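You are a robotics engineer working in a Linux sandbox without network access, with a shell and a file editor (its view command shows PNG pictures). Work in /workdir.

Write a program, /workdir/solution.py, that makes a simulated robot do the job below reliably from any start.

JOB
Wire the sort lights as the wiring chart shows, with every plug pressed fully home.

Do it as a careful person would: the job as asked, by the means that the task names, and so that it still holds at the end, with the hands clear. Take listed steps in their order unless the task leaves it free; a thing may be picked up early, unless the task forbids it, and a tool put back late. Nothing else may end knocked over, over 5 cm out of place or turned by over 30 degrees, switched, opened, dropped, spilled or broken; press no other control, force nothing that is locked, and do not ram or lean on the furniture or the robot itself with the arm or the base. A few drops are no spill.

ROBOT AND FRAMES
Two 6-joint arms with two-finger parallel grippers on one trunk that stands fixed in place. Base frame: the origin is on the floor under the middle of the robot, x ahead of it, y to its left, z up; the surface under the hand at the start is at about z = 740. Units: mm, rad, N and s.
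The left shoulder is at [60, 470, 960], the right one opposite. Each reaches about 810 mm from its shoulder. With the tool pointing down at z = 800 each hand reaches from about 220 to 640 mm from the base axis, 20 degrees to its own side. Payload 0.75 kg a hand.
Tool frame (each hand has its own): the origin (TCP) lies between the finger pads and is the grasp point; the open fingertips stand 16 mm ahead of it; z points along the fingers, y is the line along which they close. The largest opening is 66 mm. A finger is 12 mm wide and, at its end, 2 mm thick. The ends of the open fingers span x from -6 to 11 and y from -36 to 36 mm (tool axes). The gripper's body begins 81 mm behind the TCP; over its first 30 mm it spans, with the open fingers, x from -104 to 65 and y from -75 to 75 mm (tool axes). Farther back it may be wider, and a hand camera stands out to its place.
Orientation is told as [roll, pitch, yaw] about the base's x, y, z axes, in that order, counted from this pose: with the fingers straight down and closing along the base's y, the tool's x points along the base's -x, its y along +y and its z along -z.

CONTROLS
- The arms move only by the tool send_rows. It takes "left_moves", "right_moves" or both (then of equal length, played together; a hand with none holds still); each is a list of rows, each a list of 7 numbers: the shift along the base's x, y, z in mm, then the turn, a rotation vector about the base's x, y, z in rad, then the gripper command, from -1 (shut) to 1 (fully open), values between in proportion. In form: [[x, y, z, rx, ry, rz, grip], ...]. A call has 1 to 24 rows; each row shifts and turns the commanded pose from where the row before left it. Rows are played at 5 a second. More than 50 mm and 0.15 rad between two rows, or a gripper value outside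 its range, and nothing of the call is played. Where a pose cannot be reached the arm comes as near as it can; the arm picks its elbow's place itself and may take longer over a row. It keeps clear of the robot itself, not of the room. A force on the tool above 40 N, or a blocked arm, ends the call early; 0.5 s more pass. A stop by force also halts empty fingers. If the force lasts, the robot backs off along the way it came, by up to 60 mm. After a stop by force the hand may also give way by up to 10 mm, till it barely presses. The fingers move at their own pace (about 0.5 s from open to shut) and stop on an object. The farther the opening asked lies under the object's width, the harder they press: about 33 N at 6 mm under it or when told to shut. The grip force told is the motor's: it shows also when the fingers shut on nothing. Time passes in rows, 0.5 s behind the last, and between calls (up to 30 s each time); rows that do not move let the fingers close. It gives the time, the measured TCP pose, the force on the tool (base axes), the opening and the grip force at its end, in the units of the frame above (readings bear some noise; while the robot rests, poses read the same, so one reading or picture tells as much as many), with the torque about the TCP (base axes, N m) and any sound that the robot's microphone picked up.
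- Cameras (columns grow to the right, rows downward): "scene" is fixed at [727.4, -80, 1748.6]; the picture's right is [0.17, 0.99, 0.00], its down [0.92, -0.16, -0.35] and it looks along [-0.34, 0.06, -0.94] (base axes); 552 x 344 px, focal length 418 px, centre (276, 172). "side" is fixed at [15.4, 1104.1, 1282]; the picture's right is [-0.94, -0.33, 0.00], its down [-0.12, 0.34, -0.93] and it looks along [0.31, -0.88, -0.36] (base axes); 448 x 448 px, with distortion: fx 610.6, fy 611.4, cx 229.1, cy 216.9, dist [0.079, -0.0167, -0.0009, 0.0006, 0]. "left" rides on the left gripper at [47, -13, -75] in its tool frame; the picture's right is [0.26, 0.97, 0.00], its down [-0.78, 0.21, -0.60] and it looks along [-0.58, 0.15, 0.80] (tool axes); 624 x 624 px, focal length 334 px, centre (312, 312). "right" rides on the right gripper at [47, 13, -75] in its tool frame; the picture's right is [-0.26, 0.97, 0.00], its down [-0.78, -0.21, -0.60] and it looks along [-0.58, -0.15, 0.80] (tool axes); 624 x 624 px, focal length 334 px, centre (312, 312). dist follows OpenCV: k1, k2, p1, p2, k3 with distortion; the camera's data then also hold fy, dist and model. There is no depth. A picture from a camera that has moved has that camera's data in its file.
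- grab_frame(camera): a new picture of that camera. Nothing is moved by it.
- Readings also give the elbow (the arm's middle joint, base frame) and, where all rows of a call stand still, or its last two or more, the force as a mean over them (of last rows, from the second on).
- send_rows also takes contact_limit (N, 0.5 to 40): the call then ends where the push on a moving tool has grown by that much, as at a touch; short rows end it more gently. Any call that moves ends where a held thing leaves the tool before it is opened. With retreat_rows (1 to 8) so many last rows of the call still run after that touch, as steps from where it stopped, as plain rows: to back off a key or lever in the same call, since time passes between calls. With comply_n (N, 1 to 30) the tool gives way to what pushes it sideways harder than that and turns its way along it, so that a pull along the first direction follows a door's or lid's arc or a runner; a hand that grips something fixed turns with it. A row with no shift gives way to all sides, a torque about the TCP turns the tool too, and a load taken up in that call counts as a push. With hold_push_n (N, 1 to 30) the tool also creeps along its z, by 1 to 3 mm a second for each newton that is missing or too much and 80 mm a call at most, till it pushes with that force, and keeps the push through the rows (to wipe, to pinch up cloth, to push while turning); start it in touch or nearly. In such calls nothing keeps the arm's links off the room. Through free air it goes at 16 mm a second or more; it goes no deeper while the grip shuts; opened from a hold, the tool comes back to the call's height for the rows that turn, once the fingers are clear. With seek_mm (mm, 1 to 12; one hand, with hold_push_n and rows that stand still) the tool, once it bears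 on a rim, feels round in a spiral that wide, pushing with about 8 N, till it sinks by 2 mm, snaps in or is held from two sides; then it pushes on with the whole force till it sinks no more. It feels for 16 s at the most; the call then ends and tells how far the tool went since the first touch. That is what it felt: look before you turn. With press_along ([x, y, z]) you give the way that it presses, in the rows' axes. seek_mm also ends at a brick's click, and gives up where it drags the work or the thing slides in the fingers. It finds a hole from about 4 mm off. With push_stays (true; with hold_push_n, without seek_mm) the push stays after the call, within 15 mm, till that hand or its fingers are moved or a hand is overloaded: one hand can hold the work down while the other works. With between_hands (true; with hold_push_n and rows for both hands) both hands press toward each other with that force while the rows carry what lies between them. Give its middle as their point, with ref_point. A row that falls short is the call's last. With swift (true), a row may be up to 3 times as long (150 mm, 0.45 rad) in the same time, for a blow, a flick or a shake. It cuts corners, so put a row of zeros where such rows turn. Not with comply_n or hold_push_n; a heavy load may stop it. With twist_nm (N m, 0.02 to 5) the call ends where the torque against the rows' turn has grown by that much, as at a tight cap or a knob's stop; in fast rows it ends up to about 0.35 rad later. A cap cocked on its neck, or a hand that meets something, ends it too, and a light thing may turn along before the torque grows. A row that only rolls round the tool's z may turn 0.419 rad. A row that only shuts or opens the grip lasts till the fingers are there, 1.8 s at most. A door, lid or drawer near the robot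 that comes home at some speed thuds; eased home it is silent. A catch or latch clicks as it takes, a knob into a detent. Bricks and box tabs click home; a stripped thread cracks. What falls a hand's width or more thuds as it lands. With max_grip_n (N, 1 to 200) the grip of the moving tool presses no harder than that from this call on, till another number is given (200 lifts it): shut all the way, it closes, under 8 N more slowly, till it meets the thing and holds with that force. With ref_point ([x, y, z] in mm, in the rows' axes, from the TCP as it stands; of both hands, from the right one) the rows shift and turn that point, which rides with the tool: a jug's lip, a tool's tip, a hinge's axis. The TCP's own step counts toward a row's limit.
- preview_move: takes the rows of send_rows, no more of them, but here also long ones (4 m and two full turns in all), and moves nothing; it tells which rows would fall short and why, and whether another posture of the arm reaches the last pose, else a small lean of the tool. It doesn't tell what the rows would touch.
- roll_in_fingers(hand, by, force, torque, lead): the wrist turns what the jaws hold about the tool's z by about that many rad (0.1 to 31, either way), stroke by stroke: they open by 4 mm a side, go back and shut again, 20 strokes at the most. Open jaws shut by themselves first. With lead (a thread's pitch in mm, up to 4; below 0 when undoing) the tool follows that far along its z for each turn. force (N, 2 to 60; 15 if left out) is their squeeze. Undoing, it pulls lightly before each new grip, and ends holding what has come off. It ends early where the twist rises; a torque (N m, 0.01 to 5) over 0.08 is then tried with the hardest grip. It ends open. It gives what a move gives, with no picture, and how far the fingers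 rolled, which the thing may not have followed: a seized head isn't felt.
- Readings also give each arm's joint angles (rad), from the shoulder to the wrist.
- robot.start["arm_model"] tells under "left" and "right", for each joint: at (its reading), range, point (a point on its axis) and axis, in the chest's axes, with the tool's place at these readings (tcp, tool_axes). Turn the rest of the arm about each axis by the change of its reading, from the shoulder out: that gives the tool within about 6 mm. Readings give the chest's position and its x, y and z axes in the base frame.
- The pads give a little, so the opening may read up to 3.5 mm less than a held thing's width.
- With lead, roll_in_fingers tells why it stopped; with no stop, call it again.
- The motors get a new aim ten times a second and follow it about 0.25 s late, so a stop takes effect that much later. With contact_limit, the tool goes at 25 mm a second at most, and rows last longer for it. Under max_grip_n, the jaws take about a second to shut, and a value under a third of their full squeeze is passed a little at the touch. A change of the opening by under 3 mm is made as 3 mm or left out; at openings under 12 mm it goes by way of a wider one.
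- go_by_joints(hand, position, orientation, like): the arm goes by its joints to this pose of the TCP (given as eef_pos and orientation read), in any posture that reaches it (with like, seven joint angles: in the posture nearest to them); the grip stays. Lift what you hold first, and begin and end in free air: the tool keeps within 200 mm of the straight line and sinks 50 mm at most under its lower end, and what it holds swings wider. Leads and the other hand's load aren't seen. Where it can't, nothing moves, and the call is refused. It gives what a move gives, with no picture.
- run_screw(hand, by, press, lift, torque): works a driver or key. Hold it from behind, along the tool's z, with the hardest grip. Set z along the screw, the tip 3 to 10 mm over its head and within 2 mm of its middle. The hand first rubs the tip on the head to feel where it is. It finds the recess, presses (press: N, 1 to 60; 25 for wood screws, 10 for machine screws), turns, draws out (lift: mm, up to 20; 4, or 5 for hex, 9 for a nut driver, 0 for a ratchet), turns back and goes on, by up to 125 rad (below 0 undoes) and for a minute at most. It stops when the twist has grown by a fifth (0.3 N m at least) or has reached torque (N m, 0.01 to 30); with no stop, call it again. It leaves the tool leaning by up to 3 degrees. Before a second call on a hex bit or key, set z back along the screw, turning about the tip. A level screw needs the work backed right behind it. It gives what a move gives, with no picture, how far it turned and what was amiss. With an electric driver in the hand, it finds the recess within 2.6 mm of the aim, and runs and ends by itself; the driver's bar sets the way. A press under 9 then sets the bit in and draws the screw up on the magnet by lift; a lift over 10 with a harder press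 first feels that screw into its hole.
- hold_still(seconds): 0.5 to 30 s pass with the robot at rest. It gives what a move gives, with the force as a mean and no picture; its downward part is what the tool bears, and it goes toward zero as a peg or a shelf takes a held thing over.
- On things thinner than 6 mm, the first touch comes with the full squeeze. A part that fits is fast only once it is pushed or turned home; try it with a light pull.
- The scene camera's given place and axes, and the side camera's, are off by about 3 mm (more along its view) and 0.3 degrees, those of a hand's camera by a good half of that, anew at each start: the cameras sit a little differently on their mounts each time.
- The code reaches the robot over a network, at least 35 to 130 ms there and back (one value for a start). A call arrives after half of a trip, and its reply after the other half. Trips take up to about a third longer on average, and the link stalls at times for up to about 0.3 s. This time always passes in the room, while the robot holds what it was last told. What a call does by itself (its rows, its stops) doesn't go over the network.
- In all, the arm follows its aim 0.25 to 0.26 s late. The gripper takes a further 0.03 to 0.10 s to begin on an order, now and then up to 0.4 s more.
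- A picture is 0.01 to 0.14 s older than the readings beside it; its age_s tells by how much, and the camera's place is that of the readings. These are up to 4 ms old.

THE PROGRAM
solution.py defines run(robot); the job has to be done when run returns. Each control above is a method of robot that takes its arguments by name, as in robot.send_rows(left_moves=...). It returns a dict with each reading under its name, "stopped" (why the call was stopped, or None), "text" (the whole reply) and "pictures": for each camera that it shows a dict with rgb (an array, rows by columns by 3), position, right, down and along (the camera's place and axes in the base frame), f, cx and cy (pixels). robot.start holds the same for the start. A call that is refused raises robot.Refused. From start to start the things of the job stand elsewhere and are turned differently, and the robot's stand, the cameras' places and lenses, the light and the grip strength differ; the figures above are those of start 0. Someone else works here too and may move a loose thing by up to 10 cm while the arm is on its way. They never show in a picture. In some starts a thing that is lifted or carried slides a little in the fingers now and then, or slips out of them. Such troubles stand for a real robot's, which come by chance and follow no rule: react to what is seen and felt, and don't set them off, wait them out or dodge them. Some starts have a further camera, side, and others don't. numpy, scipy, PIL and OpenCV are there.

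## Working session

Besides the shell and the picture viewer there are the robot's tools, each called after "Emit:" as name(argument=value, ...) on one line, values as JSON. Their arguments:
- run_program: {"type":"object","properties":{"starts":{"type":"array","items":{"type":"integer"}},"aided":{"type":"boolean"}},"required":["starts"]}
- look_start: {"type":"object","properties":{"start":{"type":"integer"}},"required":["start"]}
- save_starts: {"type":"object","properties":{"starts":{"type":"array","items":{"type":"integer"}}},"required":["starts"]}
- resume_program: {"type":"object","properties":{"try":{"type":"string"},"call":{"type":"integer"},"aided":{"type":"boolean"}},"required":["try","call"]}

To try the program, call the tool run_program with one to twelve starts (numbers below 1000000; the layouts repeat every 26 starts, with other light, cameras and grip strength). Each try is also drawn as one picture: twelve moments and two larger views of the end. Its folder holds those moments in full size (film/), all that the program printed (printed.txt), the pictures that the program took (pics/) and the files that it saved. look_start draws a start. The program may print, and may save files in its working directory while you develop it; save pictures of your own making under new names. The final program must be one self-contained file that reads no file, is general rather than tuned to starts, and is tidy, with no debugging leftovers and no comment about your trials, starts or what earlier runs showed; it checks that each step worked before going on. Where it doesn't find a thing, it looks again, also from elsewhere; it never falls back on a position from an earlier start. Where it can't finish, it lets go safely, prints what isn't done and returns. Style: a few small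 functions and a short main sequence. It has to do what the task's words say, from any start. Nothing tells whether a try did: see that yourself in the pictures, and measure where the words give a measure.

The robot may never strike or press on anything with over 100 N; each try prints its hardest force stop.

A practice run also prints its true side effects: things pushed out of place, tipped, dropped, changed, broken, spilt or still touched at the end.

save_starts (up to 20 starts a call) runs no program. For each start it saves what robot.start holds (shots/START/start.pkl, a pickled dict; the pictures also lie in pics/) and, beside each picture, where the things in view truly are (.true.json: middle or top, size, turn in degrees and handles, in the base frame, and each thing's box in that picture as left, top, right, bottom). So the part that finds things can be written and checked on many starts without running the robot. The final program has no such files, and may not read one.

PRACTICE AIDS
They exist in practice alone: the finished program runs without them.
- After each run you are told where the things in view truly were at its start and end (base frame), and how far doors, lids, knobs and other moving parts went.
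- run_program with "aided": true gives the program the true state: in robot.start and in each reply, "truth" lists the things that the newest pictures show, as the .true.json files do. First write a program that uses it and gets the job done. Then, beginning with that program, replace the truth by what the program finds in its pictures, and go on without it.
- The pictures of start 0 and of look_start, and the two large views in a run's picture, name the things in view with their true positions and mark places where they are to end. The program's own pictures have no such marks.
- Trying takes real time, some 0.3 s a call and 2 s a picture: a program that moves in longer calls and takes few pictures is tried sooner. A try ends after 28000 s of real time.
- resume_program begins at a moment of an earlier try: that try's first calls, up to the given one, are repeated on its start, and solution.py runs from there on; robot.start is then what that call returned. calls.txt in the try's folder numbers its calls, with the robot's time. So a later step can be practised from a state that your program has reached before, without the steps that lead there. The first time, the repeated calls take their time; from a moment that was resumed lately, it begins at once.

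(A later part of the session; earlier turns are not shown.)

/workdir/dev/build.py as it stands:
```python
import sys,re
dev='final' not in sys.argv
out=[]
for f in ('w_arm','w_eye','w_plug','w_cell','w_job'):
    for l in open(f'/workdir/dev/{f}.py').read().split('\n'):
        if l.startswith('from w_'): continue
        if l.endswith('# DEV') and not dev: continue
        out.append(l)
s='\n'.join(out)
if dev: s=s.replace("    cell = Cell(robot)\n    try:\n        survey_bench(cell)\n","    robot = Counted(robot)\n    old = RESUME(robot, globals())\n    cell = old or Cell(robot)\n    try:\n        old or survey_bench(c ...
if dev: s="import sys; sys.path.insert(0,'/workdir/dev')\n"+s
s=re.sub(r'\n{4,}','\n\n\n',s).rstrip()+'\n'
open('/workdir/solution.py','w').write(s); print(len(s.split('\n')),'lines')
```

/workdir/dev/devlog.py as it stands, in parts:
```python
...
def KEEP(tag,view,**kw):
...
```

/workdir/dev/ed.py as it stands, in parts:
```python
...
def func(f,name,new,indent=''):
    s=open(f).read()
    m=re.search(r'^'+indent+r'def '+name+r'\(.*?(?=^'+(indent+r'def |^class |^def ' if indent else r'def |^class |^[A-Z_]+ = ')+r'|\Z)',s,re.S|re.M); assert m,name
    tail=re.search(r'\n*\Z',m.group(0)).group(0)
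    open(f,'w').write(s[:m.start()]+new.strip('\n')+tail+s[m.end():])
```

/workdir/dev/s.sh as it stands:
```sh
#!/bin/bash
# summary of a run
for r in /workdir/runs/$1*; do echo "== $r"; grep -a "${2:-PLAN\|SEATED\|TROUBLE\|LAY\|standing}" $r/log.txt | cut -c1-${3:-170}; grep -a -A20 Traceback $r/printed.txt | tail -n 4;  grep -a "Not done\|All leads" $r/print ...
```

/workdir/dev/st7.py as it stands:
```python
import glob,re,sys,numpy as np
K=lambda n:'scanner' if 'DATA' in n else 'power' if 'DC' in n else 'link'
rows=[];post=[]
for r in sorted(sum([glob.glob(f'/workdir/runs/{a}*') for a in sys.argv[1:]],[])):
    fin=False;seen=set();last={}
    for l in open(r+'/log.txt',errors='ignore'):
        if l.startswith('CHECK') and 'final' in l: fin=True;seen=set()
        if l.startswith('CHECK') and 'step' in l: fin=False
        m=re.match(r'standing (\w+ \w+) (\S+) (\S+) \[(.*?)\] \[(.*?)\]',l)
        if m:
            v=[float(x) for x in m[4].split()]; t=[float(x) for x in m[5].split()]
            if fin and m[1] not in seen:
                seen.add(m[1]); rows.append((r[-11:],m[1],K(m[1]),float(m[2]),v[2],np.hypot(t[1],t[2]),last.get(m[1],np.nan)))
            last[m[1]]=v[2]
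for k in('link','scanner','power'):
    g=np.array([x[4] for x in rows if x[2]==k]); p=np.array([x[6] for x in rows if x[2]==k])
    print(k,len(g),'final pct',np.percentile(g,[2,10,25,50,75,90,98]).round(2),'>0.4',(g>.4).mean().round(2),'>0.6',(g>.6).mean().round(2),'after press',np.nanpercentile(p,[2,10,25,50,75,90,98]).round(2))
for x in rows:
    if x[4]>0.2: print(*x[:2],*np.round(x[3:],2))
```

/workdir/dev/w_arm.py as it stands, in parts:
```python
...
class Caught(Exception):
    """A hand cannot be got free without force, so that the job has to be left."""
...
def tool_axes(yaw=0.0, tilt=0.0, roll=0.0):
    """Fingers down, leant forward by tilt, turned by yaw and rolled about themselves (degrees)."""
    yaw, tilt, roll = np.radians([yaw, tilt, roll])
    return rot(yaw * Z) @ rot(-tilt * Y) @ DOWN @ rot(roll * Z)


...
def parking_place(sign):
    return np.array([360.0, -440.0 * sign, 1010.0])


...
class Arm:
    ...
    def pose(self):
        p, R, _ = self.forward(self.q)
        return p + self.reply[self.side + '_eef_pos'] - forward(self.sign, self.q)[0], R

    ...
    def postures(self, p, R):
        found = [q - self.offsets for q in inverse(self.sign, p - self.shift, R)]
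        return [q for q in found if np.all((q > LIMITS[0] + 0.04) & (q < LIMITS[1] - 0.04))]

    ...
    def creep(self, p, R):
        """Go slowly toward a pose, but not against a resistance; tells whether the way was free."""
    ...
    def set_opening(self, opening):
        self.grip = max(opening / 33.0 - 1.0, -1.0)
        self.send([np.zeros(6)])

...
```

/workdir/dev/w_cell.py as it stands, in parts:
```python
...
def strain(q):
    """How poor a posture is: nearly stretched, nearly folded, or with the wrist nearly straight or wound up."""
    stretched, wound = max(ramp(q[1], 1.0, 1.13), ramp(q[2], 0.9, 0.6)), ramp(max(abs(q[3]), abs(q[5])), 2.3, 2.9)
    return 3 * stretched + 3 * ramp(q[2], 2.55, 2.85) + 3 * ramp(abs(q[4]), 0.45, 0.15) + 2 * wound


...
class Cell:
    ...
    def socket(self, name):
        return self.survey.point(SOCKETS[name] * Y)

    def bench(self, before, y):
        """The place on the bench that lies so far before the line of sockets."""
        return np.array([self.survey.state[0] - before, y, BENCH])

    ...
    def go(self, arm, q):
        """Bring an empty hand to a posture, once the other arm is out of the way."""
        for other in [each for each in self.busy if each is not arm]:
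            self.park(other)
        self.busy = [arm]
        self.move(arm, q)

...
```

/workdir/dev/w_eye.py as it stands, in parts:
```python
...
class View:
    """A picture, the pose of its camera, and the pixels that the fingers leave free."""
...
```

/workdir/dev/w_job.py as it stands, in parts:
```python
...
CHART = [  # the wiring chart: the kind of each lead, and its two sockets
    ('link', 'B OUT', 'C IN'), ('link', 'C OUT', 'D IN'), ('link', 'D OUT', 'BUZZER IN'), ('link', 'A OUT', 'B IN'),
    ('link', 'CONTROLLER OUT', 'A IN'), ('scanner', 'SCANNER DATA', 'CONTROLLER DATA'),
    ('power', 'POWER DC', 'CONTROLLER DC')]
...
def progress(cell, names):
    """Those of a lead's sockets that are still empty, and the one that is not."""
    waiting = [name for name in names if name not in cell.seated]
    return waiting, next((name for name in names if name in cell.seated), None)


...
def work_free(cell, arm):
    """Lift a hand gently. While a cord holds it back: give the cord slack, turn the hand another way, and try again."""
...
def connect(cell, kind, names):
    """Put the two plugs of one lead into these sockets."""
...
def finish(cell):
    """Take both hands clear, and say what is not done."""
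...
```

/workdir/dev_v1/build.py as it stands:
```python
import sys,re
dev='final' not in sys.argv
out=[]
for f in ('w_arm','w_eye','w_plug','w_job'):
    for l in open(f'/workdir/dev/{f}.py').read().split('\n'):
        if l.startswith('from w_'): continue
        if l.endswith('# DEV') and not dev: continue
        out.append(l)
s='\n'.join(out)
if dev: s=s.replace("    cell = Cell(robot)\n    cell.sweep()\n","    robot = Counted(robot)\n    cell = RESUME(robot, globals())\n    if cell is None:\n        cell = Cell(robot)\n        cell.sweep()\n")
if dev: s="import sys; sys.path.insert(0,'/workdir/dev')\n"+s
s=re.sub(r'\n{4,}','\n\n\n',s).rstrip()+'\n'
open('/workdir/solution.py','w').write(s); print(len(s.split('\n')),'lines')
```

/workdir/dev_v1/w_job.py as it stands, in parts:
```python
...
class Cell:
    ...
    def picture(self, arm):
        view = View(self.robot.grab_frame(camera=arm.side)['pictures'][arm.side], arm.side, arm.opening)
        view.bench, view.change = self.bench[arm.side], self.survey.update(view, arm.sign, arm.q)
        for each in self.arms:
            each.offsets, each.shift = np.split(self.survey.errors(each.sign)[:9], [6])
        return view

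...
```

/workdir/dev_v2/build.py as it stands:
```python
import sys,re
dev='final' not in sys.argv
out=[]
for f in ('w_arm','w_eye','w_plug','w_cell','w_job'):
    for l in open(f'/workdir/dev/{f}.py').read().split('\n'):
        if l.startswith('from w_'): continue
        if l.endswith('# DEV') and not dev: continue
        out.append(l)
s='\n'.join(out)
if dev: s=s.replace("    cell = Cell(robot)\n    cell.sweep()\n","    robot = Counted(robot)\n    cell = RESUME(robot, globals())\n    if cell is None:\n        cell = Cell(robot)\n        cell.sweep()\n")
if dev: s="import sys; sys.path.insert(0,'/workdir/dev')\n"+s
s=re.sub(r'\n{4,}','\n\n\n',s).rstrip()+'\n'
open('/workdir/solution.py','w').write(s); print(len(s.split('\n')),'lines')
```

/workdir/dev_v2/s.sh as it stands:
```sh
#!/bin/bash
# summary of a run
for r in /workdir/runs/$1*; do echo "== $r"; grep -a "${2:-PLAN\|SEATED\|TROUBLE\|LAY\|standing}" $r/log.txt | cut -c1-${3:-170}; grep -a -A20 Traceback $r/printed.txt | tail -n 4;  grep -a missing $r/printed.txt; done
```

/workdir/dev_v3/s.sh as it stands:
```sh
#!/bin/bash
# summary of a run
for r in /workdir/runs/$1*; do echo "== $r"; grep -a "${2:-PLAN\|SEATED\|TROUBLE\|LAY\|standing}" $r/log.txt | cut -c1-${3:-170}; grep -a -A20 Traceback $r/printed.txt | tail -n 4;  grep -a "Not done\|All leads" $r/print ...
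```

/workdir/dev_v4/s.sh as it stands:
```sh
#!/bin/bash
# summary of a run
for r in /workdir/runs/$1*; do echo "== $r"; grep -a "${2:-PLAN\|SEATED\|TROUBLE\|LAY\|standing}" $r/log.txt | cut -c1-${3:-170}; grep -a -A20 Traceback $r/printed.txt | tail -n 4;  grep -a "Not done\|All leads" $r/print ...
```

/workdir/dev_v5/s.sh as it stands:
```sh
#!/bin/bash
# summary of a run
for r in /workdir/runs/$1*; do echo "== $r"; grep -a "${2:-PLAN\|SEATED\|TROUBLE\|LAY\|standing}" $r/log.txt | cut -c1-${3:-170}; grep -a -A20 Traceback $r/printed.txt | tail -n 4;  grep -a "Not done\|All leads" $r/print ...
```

Emit:
resume_program(try="032_start62", call=37)

```text
start 62: the program ran to its end; ended at 294 s after 137 calls; force stops 0; side effects: none; picture: runs/034_start62/film.png
truly, at the start (base frame, mm): power lead middle [273.0, 395.0, 743.0]; power plug middle [377.0, 407.0, 746.0], turned -98.0 degrees; power plug middle [370.0, 355.0, 746.0], turned -98.0 degrees; scanner lead middle [286.0, 112.0, 743.0]; scanner plug middle [388.0, 135.0, 746.0], turned -92.0 degrees; scanner plug middle [387.0, 83.0, 746.0], turned -92.0 degrees; link lead middle [288.0, 488.0, 743.0]; link plug middle [381.0, 542.0, 747.0], turned -74.0 degrees; link plug middle [395.0, 492.0, 747.0], turned -74.0 degrees; link lead middle [275.0, 272.0, 743.0]; link plug middle [382.0, 263.0, 747.0], turned -109.0 degrees; link plug middle [366.0, 213.0, 747.0], turned -109.0 degrees; link lead middle [278.0, -4.0, 743.0]; link plug middle [381.0, 28.0, 747.0], turned -86.0 degrees; link plug middle [384.0, -24.0, 747.0], turned -86.0 degrees; link lead middle [315.0, -141.0, 743.0]
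truly, at the end (base frame, mm): power lead middle [273.0, 395.0, 743.0]; power plug middle [377.0, 407.0, 746.0], turned -98.0 degrees; power plug middle [370.0, 355.0, 746.0], turned -98.0 degrees; scanner lead middle [286.0, 112.0, 743.0]; scanner plug middle [388.0, 135.0, 746.0], turned -92.0 degrees; scanner plug middle [387.0, 83.0, 746.0], turned -92.0 degrees; link lead middle [288.0, 488.0, 743.0]; link plug middle [381.0, 542.0, 747.0], turned -74.0 degrees; link plug middle [395.0, 492.0, 747.0], turned -74.0 degrees; link lead middle [275.0, 272.0, 743.0]; link plug middle [382.0, 263.0, 747.0], turned -109.0 degrees; link plug middle [366.0, 213.0, 747.0], turned -109.0 degrees; link lead middle [278.0, -4.0, 743.0]; link plug middle [381.0, 28.0, 747.0], turned -86.0 degrees; link plug middle [384.0, -24.0, 747.0], turned -86.0 degrees; link lead middle [565.0, -80.0, 829.0]
test: test
test: test
test: test
```

```bash
cd /workdir; grep -a "TRIAL\|creep\|CAUGHT\|WORK\|HEARD\|setup\|dbg\|SEATED" runs/034*/log.txt | cut -c1-200; cd dev; python3 k.py -c 5 -s 360 034 dbg
```

```text
HEARD heard: snap
SEATED C OUT 111.10
HEARD heard: snap
SEATED D IN 158.20
TRIAL 0 ['C OUT', 'D IN']
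  creep [473.0 -117.1 839.8] [469.1 -117.9 836.4] [-5.3, -5.9, 3.6] 165.80
  creep [543.0 -117.1 833.8] [535.8 -110.0 830.0] [-23.0, -15.1, 8.0] 171.20
KEEP 11 dbg
  creep stopped [558.0 -117.1 911.8] [559.3 -116.2 890.0] [4.2, 5.8, -1.9] stopped in row 24 (right hand): the force on the tool changed by as much as was asked; the commanded pose now lies on the row
  creep stopped [558.0 -117.1 1041.8] [557.5 -118.8 901.4] [-3.5, -2.4, -0.8] stopped in row 12 (right hand): the force on the tool changed by as much as was asked; the commanded pose now lies on the 
KEEP 12 dbg
  creep [519.4 -119.7 838.8] [513.5 -125.6 826.5] [-0.1, 1.5, -5.2] 186.70
  creep [482.7 -119.7 808.0] [488.3 -122.9 829.1] [-5.5, -4.6, 2.1] 192.30
KEEP 13 dbg
WORK FREE right
  creep [441.7 -219.7 1010.0] [448.3 -211.3 1021.9] [7.6, 7.2, 2.3] 201.40
KEEP 14 dbg
TRIAL 1 ['C OUT', 'D IN']
  creep [472.5 -63.1 839.8] [468.0 -65.2 835.1] [-5.5, -7.5, 4.5] 210.90
  creep [542.5 -63.1 833.8] [539.6 -58.5 829.7] [-10.3, -8.4, 3.8] 216.20
KEEP 15 dbg
  creep [557.5 -63.1 911.8] [554.0 -56.9 888.8] [-16.4, -9.2, -2.8] 221.70
  creep stopped [557.5 -63.1 1041.8] [552.0 -56.1 885.9] [-3.0, -2.3, -0.3] stopped in row 5 (right hand): the force on the tool changed by as much as was asked; the commanded pose now lies on the row
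KEEP 16 dbg
  creep [518.1 -59.1 812.7] [514.1 -67.6 800.7] [-1.7, -2.0, -4.0] 230.10
  creep [481.4 -59.1 782.0] [488.3 -57.2 807.4] [-9.9, -11.7, 0.8] 235.40
KEEP 17 dbg
WORK FREE right
  creep [441.4 -175.3 1010.0] [448.7 -165.3 1025.0] [9.3, 8.4, 1.5] 246.00
KEEP 18 dbg
TRIAL 2 ['C OUT', 'D IN']
  creep [473.0 -117.1 839.8] [471.7 -115.4 839.8] [-4.9, -6.1, 3.4] 257.70
  creep [543.0 -117.1 833.8] [537.8 -113.4 829.6] [-14.9, -8.4, 5.5] 263.10
KEEP 19 dbg
  creep [558.0 -117.1 911.8] [557.5 -120.1 880.6] [-1.1, 0.4, -7.0] 268.70
  creep [558.0 -117.1 1041.8] [567.7 -117.5 1045.4] [-1.2, -1.3, -4.6] 275.70
KEEP 20 dbg
  creep [529.4 -116.2 1010.0] [528.7 -119.0 1012.3] [0.7, 0.5, -4.4] 282.20
  creep [492.8 -116.2 979.2] [488.1 -119.0 997.4] [-9.4, -6.2, -1.8] 287.70
KEEP 21 dbg
WORK FREE right
  creep [450.0 -215.7 1010.0] [453.9 -213.2 1000.2] [8.7, 8.2, 2.4] 294.00
KEEP 22 dbg
```

View /workdir/dev/a.png

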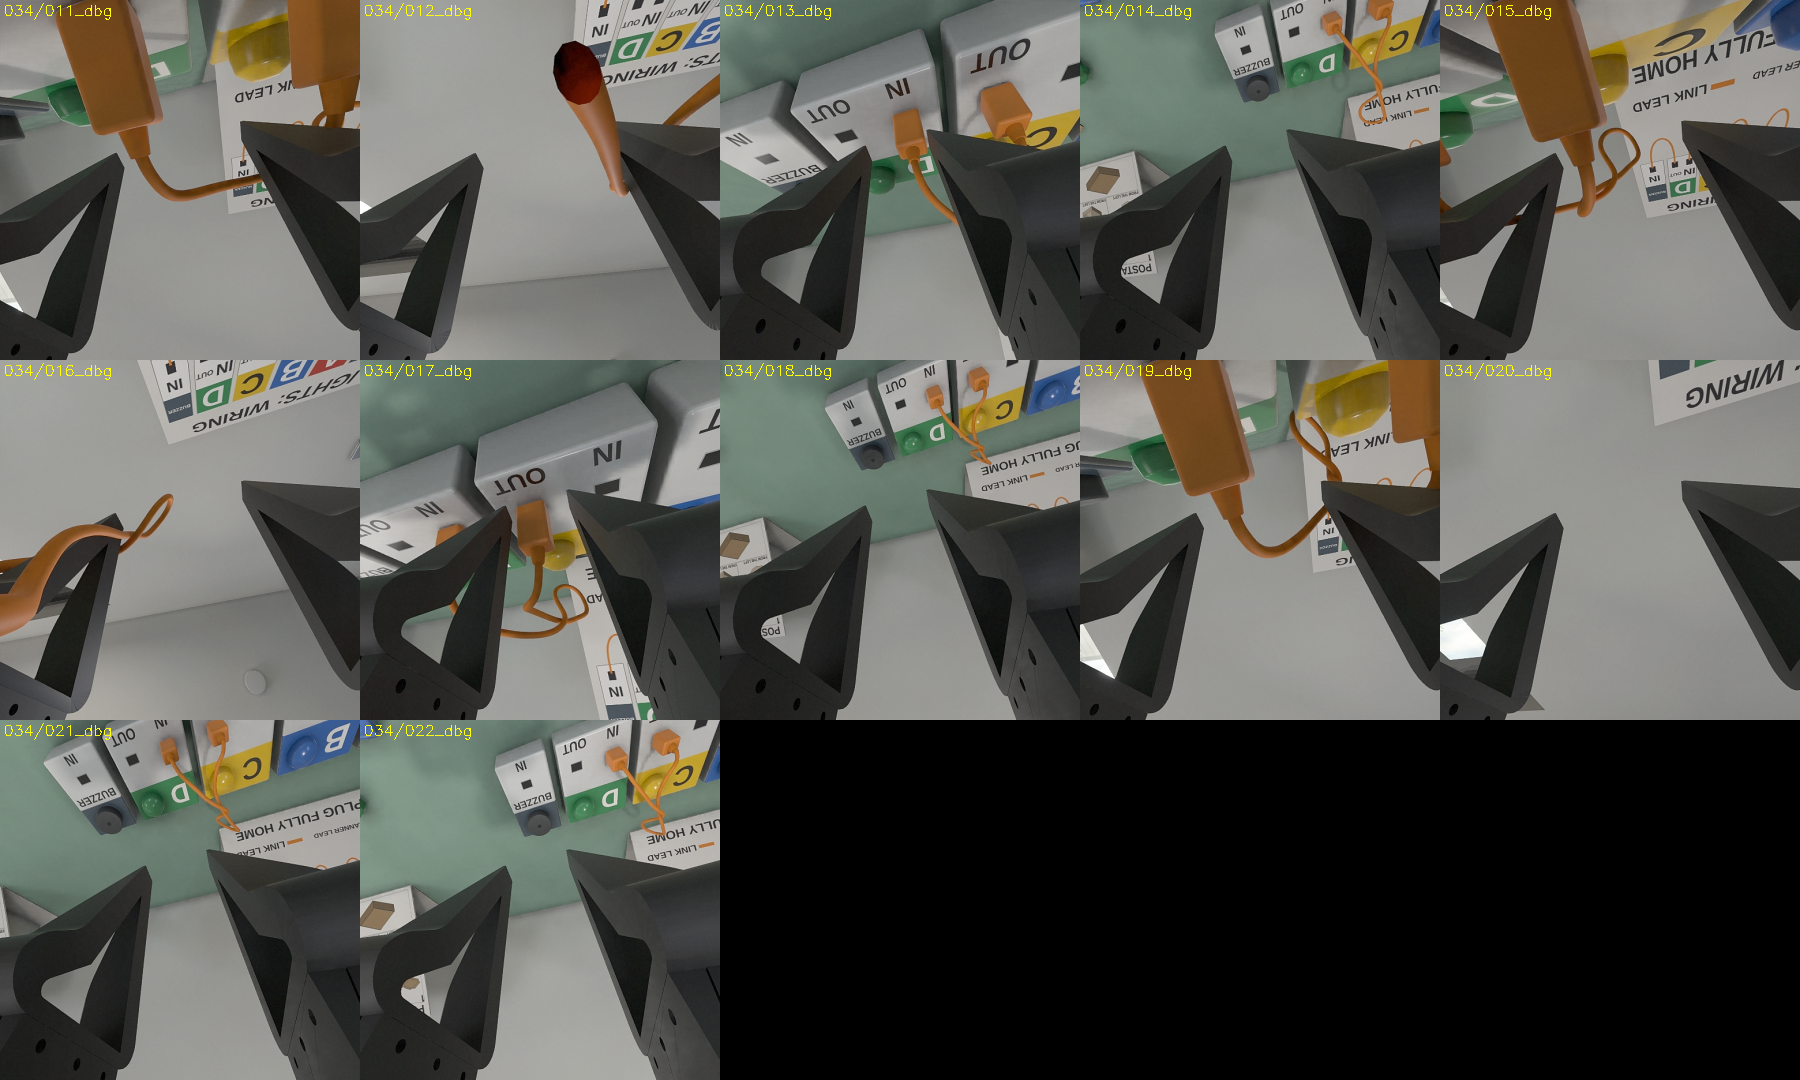

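```bash
cd /workdir; cat > dev/after.py <<'EOF'
for a in cell.arms: a.hindered=False
L,A=cell.arms
def snap(arm=A):
    KEEP('dbg',View(cell.robot.grab_frame(camera=arm.side)['pictures'][arm.side],arm.side,arm.opening))
connect(cell,'link',['C OUT','D IN'])
for trial,(nm,top,roll) in enumerate((('D IN',110,0),('C OUT',115,90),('D IN',110,-120))):
    LOG('TRIAL',trial,cell.seated)
    s=cell.socket(nm)
    try:
        R=tool_axes(0,70)
        q=min(A.postures(s+[-70,0,75],R),key=lambda q:strain(q)+.2*np.abs(q-A.q).sum()); cell.go(A,q); A.set_opening(66)
        A.creep(s+[-30,0,62],R); A.creep(s+[45,0,58],R)
        A.creep(s+[65,0,115],tool_axes(0,top)); 
        if roll: A.set_opening(32); A.creep(A.pose()[0],tool_axes(0,top,roll))
        A.creep(s+[65,0,260],A.pose()[1]); snap()
    except Trouble as t: LOG('setup',t)
    try:
        LOG('WORK'); work_free(cell,A)
    except Caught as t: LOG('CAUGHT',t); break
    snap()
finish(cell)
END=1
EOF
```

```text
(no output)
```

Emit:
resume_program(try="032_start62", call=37)

```text
start 62: the program ran to its end; ended at 280 s after 131 calls; force stops 0; side effects: none; picture: runs/035_start62/film.png
truly, at the start (base frame, mm): power lead middle [273.0, 395.0, 743.0]; power plug middle [377.0, 407.0, 746.0], turned -98.0 degrees; power plug middle [370.0, 355.0, 746.0], turned -98.0 degrees; scanner lead middle [286.0, 112.0, 743.0]; scanner plug middle [388.0, 135.0, 746.0], turned -92.0 degrees; scanner plug middle [387.0, 83.0, 746.0], turned -92.0 degrees; link lead middle [288.0, 488.0, 743.0]; link plug middle [381.0, 542.0, 747.0], turned -74.0 degrees; link plug middle [395.0, 492.0, 747.0], turned -74.0 degrees; link lead middle [275.0, 272.0, 743.0]; link plug middle [382.0, 263.0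, 747.0], turned -109.0 degrees; link plug middle [366.0, 213.0, 747.0], turned -109.0 degrees; link lead middle [278.0, -4.0, 743.0]; link plug middle [381.0, 28.0, 747.0], turned -86.0 degrees; link plug middle [384.0, -24.0, 747.0], turned -86.0 degrees; link lead middle [315.0, -141.0, 743.0]
truly, at the end (base frame, mm): power lead middle [273.0, 395.0, 743.0]; power plug middle [377.0, 407.0, 746.0], turned -98.0 degrees; power plug middle [370.0, 355.0, 746.0], turned -98.0 degrees; scanner lead middle [286.0, 112.0, 743.0]; scanner plug middle [388.0, 135.0, 746.0], turned -92.0 degrees; scanner plug middle [387.0, 83.0, 746.0], turned -92.0 degrees; link lead middle [288.0, 488.0, 743.0]; link plug middle [381.0, 542.0, 747.0], turned -74.0 degrees; link plug middle [395.0, 492.0, 747.0], turned -74.0 degrees; link lead middle [275.0, 272.0, 743.0]; link plug middle [382.0, 263.0, 747.0], turned -109.0 degrees; link plug middle [366.0, 213.0, 747.0], turned -109.0 degrees; link lead middle [278.0, -4.0, 743.0]; link plug middle [381.0, 28.0, 747.0], turned -86.0 degrees; link plug middle [384.0, -24.0, 747.0], turned -86.0 degrees; link lead middle [561.0, -127.0, 837.0]
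Not done: no plug is home in POWER DC, SCANNER DATA, CONTROLLER DC, CONTROLLER DATA, CONTROLLER OUT, A IN, A OUT, B IN, B OUT, C IN, D OUT, BUZZER IN.
```

```bash
cd /workdir; grep -a "TRIAL\|creep\|CAUGHT\|WORK\|HEARD\|setup\|dbg\|SEATED" runs/035*/log.txt | cut -c1-150; cd dev; python3 k.py -c 5 -s 300 035 dbg
```

```text
HEARD heard: snap
SEATED C OUT 113.70
HEARD heard: snap
SEATED D IN 159.80
TRIAL 0 ['C OUT', 'D IN']
  creep [472.9 -117.1 843.8] [470.4 -118.9 840.4] [-2.9, -4.2, 3.2] 167.40
  creep [547.9 -117.1 839.8] [538.2 -111.3 833.2] [-20.8, -14.0, 5.5] 172.80
  creep [567.9 -117.1 896.8] [572.2 -111.3 889.3] [-14.1, -6.1, 1.9] 178.10
  creep stopped [567.9 -117.1 1041.8] [571.0 -113.1 892.0] [-6.5, -5.2, 0.8] stopped in row 8 (right hand): the force on the tool changed by as much a
KEEP 11 dbg
WORK
  creep stopped [507.7 -211.2 1010.0] [534.3 -161.1 919.1] [-6.3, -5.9, 1.4] stopped in row 15 (right hand): the force on the tool changed by as much 
KEEP 12 dbg
  creep [479.1 -195.2 872.1] [484.9 -193.3 881.1] [2.8, 3.5, 2.3] 190.90
  creep [423.9 -229.4 825.0] [424.3 -240.0 826.3] [-8.9, -4.5, 0.8] 196.30
  creep [405.0 -300.0 1010.0] [409.1 -299.2 997.0] [-0.7, 0.9, -4.7] 204.80
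KEEP 13 dbg
TRIAL 1 ['C OUT', 'D IN']
  creep [472.4 -63.1 843.8] [470.6 -61.0 843.0] [-5.3, -7.3, 3.5] 215.10
  creep [547.4 -63.1 839.8] [543.6 -58.2 840.1] [-9.0, -8.6, 3.6] 220.50
  creep [567.4 -63.1 896.8] [565.9 -55.1 885.7] [-14.2, -8.0, 2.3] 225.90
  creep stopped [568.0 -57.8 886.4] [570.4 -62.8 894.0] [-6.4, -2.8, 1.2] stopped in row 10 (right hand): the arm was blocked (hand on something outsi
  creep stopped [567.4 -63.1 1041.8] [565.3 -59.6 898.0] [-5.7, -5.5, 0.7] stopped in row 9 (right hand): the force on the tool changed by as much as 
KEEP 14 dbg
WORK
  creep [503.7 -173.7 1010.0] [509.6 -172.0 1005.0] [6.1, 6.3, -5.6] 239.80
KEEP 15 dbg
TRIAL 2 ['C OUT', 'D IN']
  creep [472.9 -117.1 843.8] [470.8 -113.3 844.4] [-4.8, -6.5, 3.6] 248.90
  creep [547.9 -117.1 839.8] [545.0 -113.5 837.0] [-10.6, -7.5, 4.1] 254.20
  creep [567.9 -117.1 896.8] [573.5 -117.7 894.6] [-6.6, -6.0, 5.4] 259.60
  creep stopped [573.8 -117.8 894.8] [561.6 -88.7 918.4] [0.7, 0.7, 0.3] stopped in row 14 (right hand): the force on the tool changed by as much as w
  creep [567.9 -117.1 1041.8] [572.5 -114.5 1025.3] [6.5, 8.1, -5.6] 269.50
KEEP 16 dbg
WORK
  creep [508.7 -212.2 1010.0] [511.0 -214.9 1019.3] [6.3, 5.7, -5.6] 274.90
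KEEP 17 dbg
```

```bash
cd /workdir/dev; rm -f after.py; python3 - <<'EOF'
from ed import *
func('w_job.py','work_free','''
def work_free(cell, arm):
    """Lift a hand gently. While a cord holds it back: give the cord slack, turn the hand another way, and try again."""
    p, R = arm.pose()
    loops = [np.mean([cell.socket(name)[1] for name in names]) for _, *names in CHART if not progress(cell, names)[0]]
    toward = np.clip(min((y - p[1] for y in loops), key=abs, default=0), -100, 100)
    slack, heading = cell.bench(75, p[1] + toward) + 85 * Z, np.degrees(np.arctan2(-R[0, 1], R[1, 1]))
    for yaw, tilt in ((0, 0), (70, 0), (0, 30), (-70, 0), (0, -30), (90, 30), (0, 0), (-90, 30), (0, 0)):
        p, R = arm.pose()
        if arm.creep(p + (parking_place(arm.sign) - p) * [0.3, 0.3, 1], R):
            arm.hindered = False
            return
        KEEP('dbg', cell.picture(arm))  # DEV
        arm.creep((arm.pose()[0] + slack) / 2, R)
        arm.creep(slack, tool_axes(heading + yaw, tilt))
    raise Caught(f'something holds the {arm.side} hand fast')
''')
EOF
python3 build.py
```

```text
1743 lines
```

Emit:
run_program(starts=[38,90,82])

```text
start 38: the program ran to its end; ended at 1787 s after 1523 calls; force stops 3, the hardest at 52 N; side effects: none; picture: runs/036_start38/film.png
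truly, at the start (base frame, mm): power lead middle [332.0, 242.0, 743.0]; power plug middle [429.0, 283.0, 746.0], turned -82.0 degrees; power plug middle [436.0, 231.0, 746.0], turned -82.0 degrees; scanner lead middle [312.0, 8.0, 745.0]; scanner plug middle [410.0, 45.0, 746.0], turned -83.0 degrees; scanner plug middle [416.0, -7.0, 746.0], turned -84.0 degrees; link lead middle [322.0, 373.0, 743.0]; link plug middle [427.0, 396.0, 747.0], turned -92.0 degrees; link plug middle [425.0, 344.0, 747.0], turned -92.0 degrees; link lead middle [333.0, 117.0, 743.0]; link plug middle [416.0, 185.0, 747.0], turned -65.0 degrees; link plug middle [438.0, 138.0, 747.0], turned -65.0 degrees; link lead middle [320.0, -58.0, 744.0]; link plug middle [426.0, -61.0, 747.0], turned -107.0 degrees; link plug middle [414.0, -112.0, 747.0], turned -105.0 degrees; link lead middle [280.0, -201.0, 743.0]
truly, at the end (base frame, mm): power lead middle [567.0, 325.0, 818.0]; power plug middle [555.0, 242.0, 796.0], turned 89.0 degrees; power plug middle [555.0, 419.0, 797.0], turned 88.0 degrees; scanner lead middle [555.0, 278.0, 811.0]; scanner plug middle [555.0, 192.0, 797.0], turned 90.0 degrees; scanner plug middle [554.0, 331.0, 797.0], turned 90.0 degrees; link lead middle [535.0, 82.0, 795.0]; link plug middle [555.0, 72.0, 794.0], turned 90.0 degrees; link plug middle [555.0, 141.0, 794.0], turned -90.0 degrees; link lead middle [565.0, -50.0, 824.0]; link plug middle [555.0, -26.0, 794.0], turned 89.0 degrees; link plug middle [555.0, 28.0, 794.0], turned 90.0 degrees; link lead middle [566.0, -104.0, 813.0]; link plug middle [555.0, -124.0, 794.0], turned -90.0 degrees; link plug middle [555.0, -69.0, 794.0], turned 91.0 degrees; link lead middle [532.0, -155.0,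 818.0]
s socket as it holds it
SCANNER DATA - CONTROLLER DATA: this hand cannot bring the plug to its socket as it holds it
SCANNER DATA - CONTROLLER DATA: this hand cannot bring the plug to its socket as it holds it
SCANNER DATA - CONTROLLER DATA: this hand cannot bring the plug to its socket as it holds it
SCANNER DATA - CONTROLLER DATA: this hand cannot bring the plug to its socket as it holds it
SCANNER DATA - CONTROLLER DATA: this hand cannot bring the plug to its socket as it holds it
SCANNER DATA - CONTROLLER DATA: this hand cannot bring the plug to its socket as it holds it
SCANNER DATA - CONTROLLER DATA: this hand cannot bring the plug to its socket as it holds it
SCANNER DATA - CONTROLLER DATA: this hand cannot bring the plug to its socket as it holds it
SCANNER DATA - CONTROLLER DATA: this hand cannot bring the plug to its socket as it holds it
SCANNER DATA - CONTROLLER DATA: this hand cannot bring the plug to its socket as it holds it
SCANNER DATA - CONTROLLER DATA: this hand cannot bring the plug to its socket as it holds it
SCANNER DATA - CONTROLLER DATA: this hand cannot bring the plug to its socket as it holds it
SCANNER DATA - CONTROLLER DATA: this hand cannot bring the plug to its socket as it holds it
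SCANNER DATA - CONTROLLER DATA: this hand cannot bring the plug to its socket as it holds it
SCANNER DATA - CONTROLLER DATA: this hand cannot bring the plug to its socket as it holds it
SCANNER DATA - CONTROLLER DATA: this hand cannot bring the plug to its socket as it holds it
SCANNER DATA - CONTROLLER DATA: this hand cannot bring the plug to its socket as it holds it
SCANNER DATA - CONTROLLER DATA: this hand cannot bring the plug to its socket as it holds it
SCANNER DATA - CONTROLLER DATA: this hand cannot bring the plug to its socket as it holds it
SCANNER DATA - CONTROLLER DATA: this hand cannot bring the plug to its socket as it holds it
SCANNER DATA - CONTROLLER DATA: this hand cannot bring the plug to its socket as it holds it
SCANNER DATA - CONTROLLER DATA: this hand cannot bring the plug to its socket as it holds it
pressing in CONTROLLER DATA: stopped in row 1 (left hand): the held thing left the tool; the commanded pose is now the measured one
SCANNER DATA - CONTROLLER DATA: the plug is not where it was seen
pressing in SCANNER DATA: stopped in row 2 (left hand): the force on the tool passed its limit at 44 N (the readings are from after the stop); the commanded pose is now the measured one
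All leads are wired and their plugs are home.

start 90: the program ran to its end; ended at 2023 s after 1619 calls; force stops 2, the hardest at 49 N; side effects: none; picture: runs/036_start90/film.png
truly, at the start (base frame, mm): power lead middle [332.0, 242.0, 743.0]; power plug middle [429.0, 283.0, 746.0], turned -82.0 degrees; power plug middle [436.0, 231.0, 746.0], turned -82.0 degrees; scanner lead middle [312.0, 8.0, 745.0]; scanner plug middle [410.0, 45.0, 746.0], turned -83.0 degrees; scanner plug middle [416.0, -7.0, 746.0], turned -84.0 degrees; link lead middle [322.0, 373.0, 743.0]; link plug middle [427.0, 396.0, 747.0], turned -92.0 degrees; link plug middle [425.0, 344.0, 747.0], turned -92.0 degrees; link lead middle [333.0, 117.0, 743.0]; link plug middle [416.0, 185.0, 747.0], turned -65.0 degrees; link plug middle [438.0, 138.0, 747.0], turned -65.0 degrees; link lead middle [320.0, -58.0, 744.0]; link plug middle [426.0, -61.0, 747.0], turned -107.0 degrees; link plug middle [414.0, -112.0, 747.0], turned -105.0 degrees; link lead middle [280.0, -201.0, 743.0]
truly, at the end (base frame, mm): power lead middle [558.0, 323.0, 838.0]; power plug middle [555.0, 243.0, 797.0], turned 91.0 degrees; power plug middle [555.0, 420.0, 796.0], turned 89.0 degrees; scanner lead middle [540.0, 64.0, 818.0]; scanner plug middle [554.0, 192.0, 797.0], turned 89.0 degrees; scanner plug middle [510.0, -12.0, 753.0], turned -166.0 degrees; link lead middle [555.0, 54.0, 823.0]; link plug middle [555.0, 72.0, 794.0], turned 90.0 degrees; link plug middle [555.0, 142.0, 794.0], turned -90.0 degrees; link lead middle [606.0, -15.0, 868.0]; link plug middle [555.0, -26.0, 794.0], turned 90.0 degrees; link plug middle [555.0, 28.0, 794.0], turned 90.0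 degrees; link lead middle [530.0, -56.0, 807.0]; link plug middle [555.0, -124.0, 794.0], turned -89.0 degrees; link plug middle [555.0, -70.0, 794.0], turned 90.0 degrees; link lead middle [544.0, -243.0, 809.0]
A - CONTROLLER DATA: this hand cannot bring the plug to its socket as it holds it
SCANNER DATA - CONTROLLER DATA: this hand cannot bring the plug to its socket as it holds it
SCANNER DATA - CONTROLLER DATA: this hand cannot bring the plug to its socket as it holds it
SCANNER DATA - CONTROLLER DATA: this hand cannot bring the plug to its socket as it holds it
SCANNER DATA - CONTROLLER DATA: this hand cannot bring the plug to its socket as it holds it
SCANNER DATA - CONTROLLER DATA: this hand cannot bring the plug to its socket as it holds it
SCANNER DATA - CONTROLLER DATA: this hand cannot bring the plug to its socket as it holds it
SCANNER DATA - CONTROLLER DATA: this hand cannot bring the plug to its socket as it holds it
SCANNER DATA - CONTROLLER DATA: this hand cannot bring the plug to its socket as it holds it
SCANNER DATA - CONTROLLER DATA: this hand cannot bring the plug to its socket as it holds it
SCANNER DATA - CONTROLLER DATA: this hand cannot bring the plug to its socket as it holds it
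SCANNER DATA - CONTROLLER DATA: this hand cannot bring the plug to its socket as it holds it
SCANNER DATA - CONTROLLER DATA: this hand cannot bring the plug to its socket as it holds it
SCANNER DATA - CONTROLLER DATA: this hand cannot bring the plug to its socket as it holds it
SCANNER DATA - CONTROLLER DATA: this hand cannot bring the plug to its socket as it holds it
SCANNER DATA - CONTROLLER DATA: this hand cannot bring the plug to its socket as it holds it
SCANNER DATA - CONTROLLER DATA: this hand cannot bring the plug to its socket as it holds it
SCANNER DATA - CONTROLLER DATA: this hand cannot bring the plug to its socket as it holds it
SCANNER DATA - CONTROLLER DATA: this hand cannot bring the plug to its socket as it holds it
SCANNER DATA - CONTROLLER DATA: this hand cannot bring the plug to its socket as it holds it
SCANNER DATA - CONTROLLER DATA: this hand cannot bring the plug to its socket as it holds it
SCANNER DATA - CONTROLLER DATA: this hand cannot bring the plug to its socket as it holds it
SCANNER DATA - CONTROLLER DATA: this hand cannot bring the plug to its socket as it holds it
SCANNER DATA - CONTROLLER DATA: the plug has not stayed in CONTROLLER DATA
SCANNER DATA - CONTROLLER DATA: no scanner lead is found
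pressing in C OUT: stopped in row 1 (right hand): the held thing left the tool; the commanded pose is now the measured one
SCANNER DATA - CONTROLLER DATA: no scanner lead is found
Not done: no plug is home in SCANNER DATA, CONTROLLER DATA.

start 82: the program ran to its end; ended at 1020 s after 895 calls; force stops 0; side effects: none; picture: runs/036_start82/film.png
truly, at the start (base frame, mm): power lead middle [356.0, 330.0, 743.0]; power plug middle [461.0, 340.0, 746.0], turned -99.0 degrees; power plug middle [453.0, 289.0, 746.0], turned -99.0 degrees; scanner lead middle [327.0, 59.0, 743.0]; scanner plug middle [403.0, 132.0, 746.0], turned -60.0 degrees; scanner plug middle [429.0, 87.0, 746.0], turned -60.0 degrees; link lead middle [326.0, 438.0, 743.0]; link plug middle [433.0, 449.0, 747.0], turned -98.0 degrees; link plug middle [425.0, 398.0, 747.0], turned -98.0 degrees; link lead middle [376.0, 168.0, 743.0]; link plug middle [470.0, 218.0, 747.0], turned -73.0 degrees; link plug middle [485.0, 168.0, 747.0], turned -73.0 degrees; link lead middle [328.0, -38.0, 744.0]; link plug middle [427.0, 4.0, 747.0], turned -81.0 degrees; link plug middle [435.0, -47.0, 747.0], turned -81.0 degrees; link lead middle [264.0, -78.0, 743.0]
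truly, at the end (base frame, mm): power lead middle [553.0, 351.0, 820.0]; power plug middle [555.0, 470.0, 796.0], turned 179.0 degrees; power plug middle [554.0, 292.0, 797.0], turned 90.0 degrees; scanner lead middle [588.0, 313.0, 854.0]; scanner plug middle [555.0, 243.0, 797.0], turned 89.0 degrees; scanner plug middle [555.0, 380.0, 797.0], turned -90.0 degrees; link lead middle [602.0, 171.0, 874.0]; link plug middle [555.0, 122.0, 794.0], turned 90.0 degrees; link plug middle [555.0, 192.0, 794.0], turned 90.0 degrees; link lead middle [547.0, -4.0, 819.0]; link plug middle [555.0, 24.0, 794.0], turned 90.0 degrees; link plug middle [555.0, 78.0, 794.0], turned 90.0 degrees; link lead middle [595.0, -17.0, 867.0]; link plug middle [555.0, -20.0, 794.0], turned 90.0 degrees; link plug middle [555.0, -74.0, 794.0], turned 90.0 degrees; link lead middle [521.0, -115.0, 801.0]
C OUT - D IN: this hand cannot bring the plug to its socket as it holds it
C OUT - D IN: this hand cannot bring the plug to its socket as it holds it
C OUT - D IN: this hand cannot bring the plug to its socket as it holds it
C OUT - D IN: this hand cannot bring the plug to its socket as it holds it
C OUT - D IN: this hand cannot bring the plug to its socket as it holds it
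All leads are wired and their plugs are home.
```

```bash
cd /workdir; dev/s.sh 036 "TROUBLE [^h]\|WORK\|creep\|ANEW\|AGAIN\|pop\|thud" 130; python3 dev/st7.py 036 | tail -20
```

```text
== /workdir/runs/036_start38
TROUBLE stopped in row 1 (right hand): the force on the tool passed its limit at 52 N (the readings are from after the stop); the 
WORK FREE right
  creep [440.8 -160.5 1010.0] [448.2 -156.7 1015.2] [4.3, 2.7, -2.1] 137.90
TROUBLE this hand cannot bring the plug to its socket as it holds it
TROUBLE this hand cannot bring the plug to its socket as it holds it
TROUBLE this hand cannot bring the plug to its socket as it holds it
HEARD heard: thud
TROUBLE this hand cannot bring the plug to its socket as it holds it
TROUBLE this hand cannot bring the plug to its socket as it holds it
TROUBLE this hand cannot bring the plug to its socket as it holds it
TROUBLE this hand cannot bring the plug to its socket as it holds it
TROUBLE this hand cannot bring the plug to its socket as it holds it
TROUBLE this hand cannot bring the plug to its socket as it holds it
TROUBLE this hand cannot bring the plug to its socket as it holds it
TROUBLE this hand cannot bring the plug to its socket as it holds it
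TROUBLE this hand cannot bring the plug to its socket as it holds it
TROUBLE this hand cannot bring the plug to its socket as it holds it
TROUBLE this hand cannot bring the plug to its socket as it holds it
TROUBLE this hand cannot bring the plug to its socket as it holds it
TROUBLE this hand cannot bring the plug to its socket as it holds it
TROUBLE this hand cannot bring the plug to its socket as it holds it
TROUBLE this hand cannot bring the plug to its socket as it holds it
TROUBLE this hand cannot bring the plug to its socket as it holds it
TROUBLE this hand cannot bring the plug to its socket as it holds it
TROUBLE this hand cannot bring the plug to its socket as it holds it
TROUBLE this hand cannot bring the plug to its socket as it holds it
TROUBLE this hand cannot bring the plug to its socket as it holds it
TROUBLE this hand cannot bring the plug to its socket as it holds it
TROUBLE this hand cannot bring the plug to its socket as it holds it
TROUBLE this hand cannot bring the plug to its socket as it holds it
TROUBLE this hand cannot bring the plug to its socket as it holds it
TROUBLE this hand cannot bring the plug to its socket as it holds it
TROUBLE this hand cannot bring the plug to its socket as it holds it
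TROUBLE this hand cannot bring the plug to its socket as it holds it
TROUBLE this hand cannot bring the plug to its socket as it holds it
TROUBLE in press stopped in row 1 (left hand): the held thing left the tool; the commanded pose is now the measured one
TROUBLE the plug is not where it was seen
WORK FREE left
  creep [371.3 339.9 1010.0] [374.2 342.1 1007.2] [1.3, 0.1, -5.8] 1596.00
TROUBLE in press stopped in row 2 (left hand): the force on the tool passed its limit at 44 N (the readings are from after the sto
AGAIN C IN
AGAIN CONTROLLER DATA
AGAIN SCANNER DATA
  creep [434.2 428.8 1010.0] [435.3 432.9 1007.2] [1.9, 2.3, -3.6] 1783.30
All leads are wired and their plugs are home.
== /workdir/runs/036_start82
TROUBLE this hand cannot bring the plug to its socket as it holds it
TROUBLE this hand cannot bring the plug to its socket as it holds it
TROUBLE this hand cannot bring the plug to its socket as it holds it
TROUBLE this hand cannot bring the plug to its socket as it holds it
TROUBLE this hand cannot bring the plug to its socket as it holds it
All leads are wired and their plugs are home.
== /workdir/runs/036_start90
TROUBLE the arm has not arrived
WORK FREE right
  creep [382.3 -242.5 1010.0] [388.4 -239.5 1011.8] [-1.4, 0.6, -5.6] 176.10
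TROUBLE this hand cannot bring the plug to its socket as it holds it
TROUBLE this hand cannot bring the plug to its socket as it holds it
TROUBLE this hand cannot bring the plug to its socket as it holds it
TROUBLE this hand cannot bring the plug to its socket as it holds it
TROUBLE this hand cannot bring the plug to its socket as it holds it
TROUBLE in press stopped in row 2 (right hand): the force on the tool passed its limit at 45 N (the readings are from after the st
TROUBLE this hand cannot bring the plug to its socket as it holds it
WORK FREE right
  creep stopped [394.8 -180.3 1010.0] [407.9 -78.5 884.7] [8.5, 6.9, 2.2] stopped in row 4 (right hand): the force on the tool cha
  creep [444.2 -86.2 854.8] [425.5 -82.5 864.5] [1.5, 1.9, 0.2] 443.60
  creep stopped [480.5 -94.0 825.0] [442.2 -91.1 836.7] [-3.0, -3.4, -0.8] stopped in row 10 (right hand): the force on the tool c
  creep stopped [417.5 -195.8 1010.0] [438.5 -96.4 835.0] [0.5, -0.3, 1.4] stopped in row 3 (right hand): the force on the tool ch
  creep [459.5 -95.2 830.0] [458.5 -94.0 831.8] [-11.7, -7.9, -0.1] 453.00
  creep stopped [480.5 -94.0 825.0] [465.5 -96.8 810.1] [-2.9, -2.4, -1.5] stopped in row 10 (right hand): the force on the tool c
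  creep stopped [433.8 -199.8 1010.0] [462.0 -102.8 805.1] [0.1, 0.1, 1.0] stopped in row 2 (right hand): the force on the tool ch
  creep [471.2 -98.4 815.1] [468.5 -97.5 805.1] [10.3, 8.9, -0.7] 462.40
  creep [480.5 -94.0 825.0] [482.4 -96.0 822.7] [9.2, 9.0, -3.9] 467.70
  creep [445.7 -199.2 1010.0] [450.8 -192.2 1015.8] [1.3, 2.5, -3.9] 476.90
TROUBLE stopped (right hand): the force on the tool passed its limit at 49 N (the readings are from after the stop); the commanded
WORK FREE right
  creep [427.1 -362.1 1010.0] [422.6 -363.7 999.4] [0.4, -1.1, -2.9] 663.80
TROUBLE this hand cannot bring the plug to its socket as it holds it
TROUBLE this hand cannot bring the plug to its socket as it holds it
TROUBLE this hand cannot bring the plug to its socket as it holds it
TROUBLE this hand cannot bring the plug to its socket as it holds it
TROUBLE this hand cannot bring the plug to its socket as it holds it
TROUBLE this hand cannot bring the plug to its socket as it holds it
TROUBLE this hand cannot bring the plug to its socket as it holds it
TROUBLE this hand cannot bring the plug to its socket as it holds it
TROUBLE this hand cannot bring the plug to its socket as it holds it
TROUBLE this hand cannot bring the plug to its socket as it holds it
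TROUBLE this hand cannot bring the plug to its socket as it holds it
TROUBLE this hand cannot bring the plug to its socket as it holds it
TROUBLE this hand cannot bring the plug to its socket as it holds it
TROUBLE this hand cannot bring the plug to its socket as it holds it
TROUBLE this hand cannot bring the plug to its socket as it holds it
TROUBLE this hand cannot bring the plug to its socket as it holds it
TROUBLE this hand cannot bring the plug to its socket as it holds it
TROUBLE this hand cannot bring the plug to its socket as it holds it
TROUBLE this hand cannot bring the plug to its socket as it holds it
TROUBLE this hand cannot bring the plug to its socket as it holds it
TROUBLE this hand cannot bring the plug to its socket as it holds it
TROUBLE this hand cannot bring the plug to its socket as it holds it
TROUBLE this hand cannot bring the plug to its socket as it holds it
TROUBLE this hand cannot bring the plug to its socket as it holds it
TROUBLE this hand cannot bring the plug to its socket as it holds it
HEARD heard: thud
TROUBLE the plug has not stayed in CONTROLLER DATA
TROUBLE no scanner lead is found
AGAIN D OUT
AGAIN C OUT
TROUBLE in press stopped in row 1 (right hand): the held thing left the tool; the commanded pose is now the measured one
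TROUBLE no scanner lead is found
WORK FREE right
  creep [410.7 -327.3 1010.0] [413.6 -327.5 1012.3] [8.1, 2.5, 0.2] 1990.10
Not done: no plug is home in SCANNER DATA, CONTROLLER DATA.
link 60 final pct [-0.48 -0.35 -0.21  0.02  0.16  0.26  0.72] >0.4 0.07 >0.6 0.03 after press [-1.17 -0.88 -0.4  -0.16  0.02  0.15  0.33]
scanner 4 final pct [-0.71 -0.55 -0.26  0.44  1.03  1.13  1.19] >0.4 0.5 >0.6 0.5 after press [-1.58 -1.52 -1.41 -1.27 -0.58  0.49  1.06]
power 12 final pct [-0.31 -0.18 -0.14 -0.06  0.03  0.16  0.31] >0.4 0.0 >0.6 0.0 after press [-1.23 -0.34 -0.29 -0.14 -0.08  0.    0.08]
036_start38 BUZZER IN 0.68 0.43 0.65 -0.13
036_start38 C IN 0.64 1.11 2.74 -0.06
036_start38 CONTROLLER DATA 0.68 1.2 0.76 -1.35
036_start38 SCANNER DATA 0.52 0.98 3.95 1.2
036_start82 D OUT 0.53 0.26 2.58 -0.43
036_start82 C OUT 0.64 0.23 0.38 -1.14
036_start82 C IN 0.66 0.24 1.52 -0.67
036_start90 D OUT 0.5 0.78 1.22 0.12
036_start90 D IN 0.55 0.3 1.88 0.15
036_start90 C OUT 0.58 0.46 2.84 0.04
036_start90 A IN 0.58 0.22 1.6 0.03
036_start90 BUZZER IN 0.51 0.22 2.23 0.16
036_start90 D IN 0.56 0.24 0.39 0.3
036_start90 A OUT 0.55 0.28 0.3 0.18
036_start90 CONTROLLER DC 0.66 0.35 2.33 0.1
```

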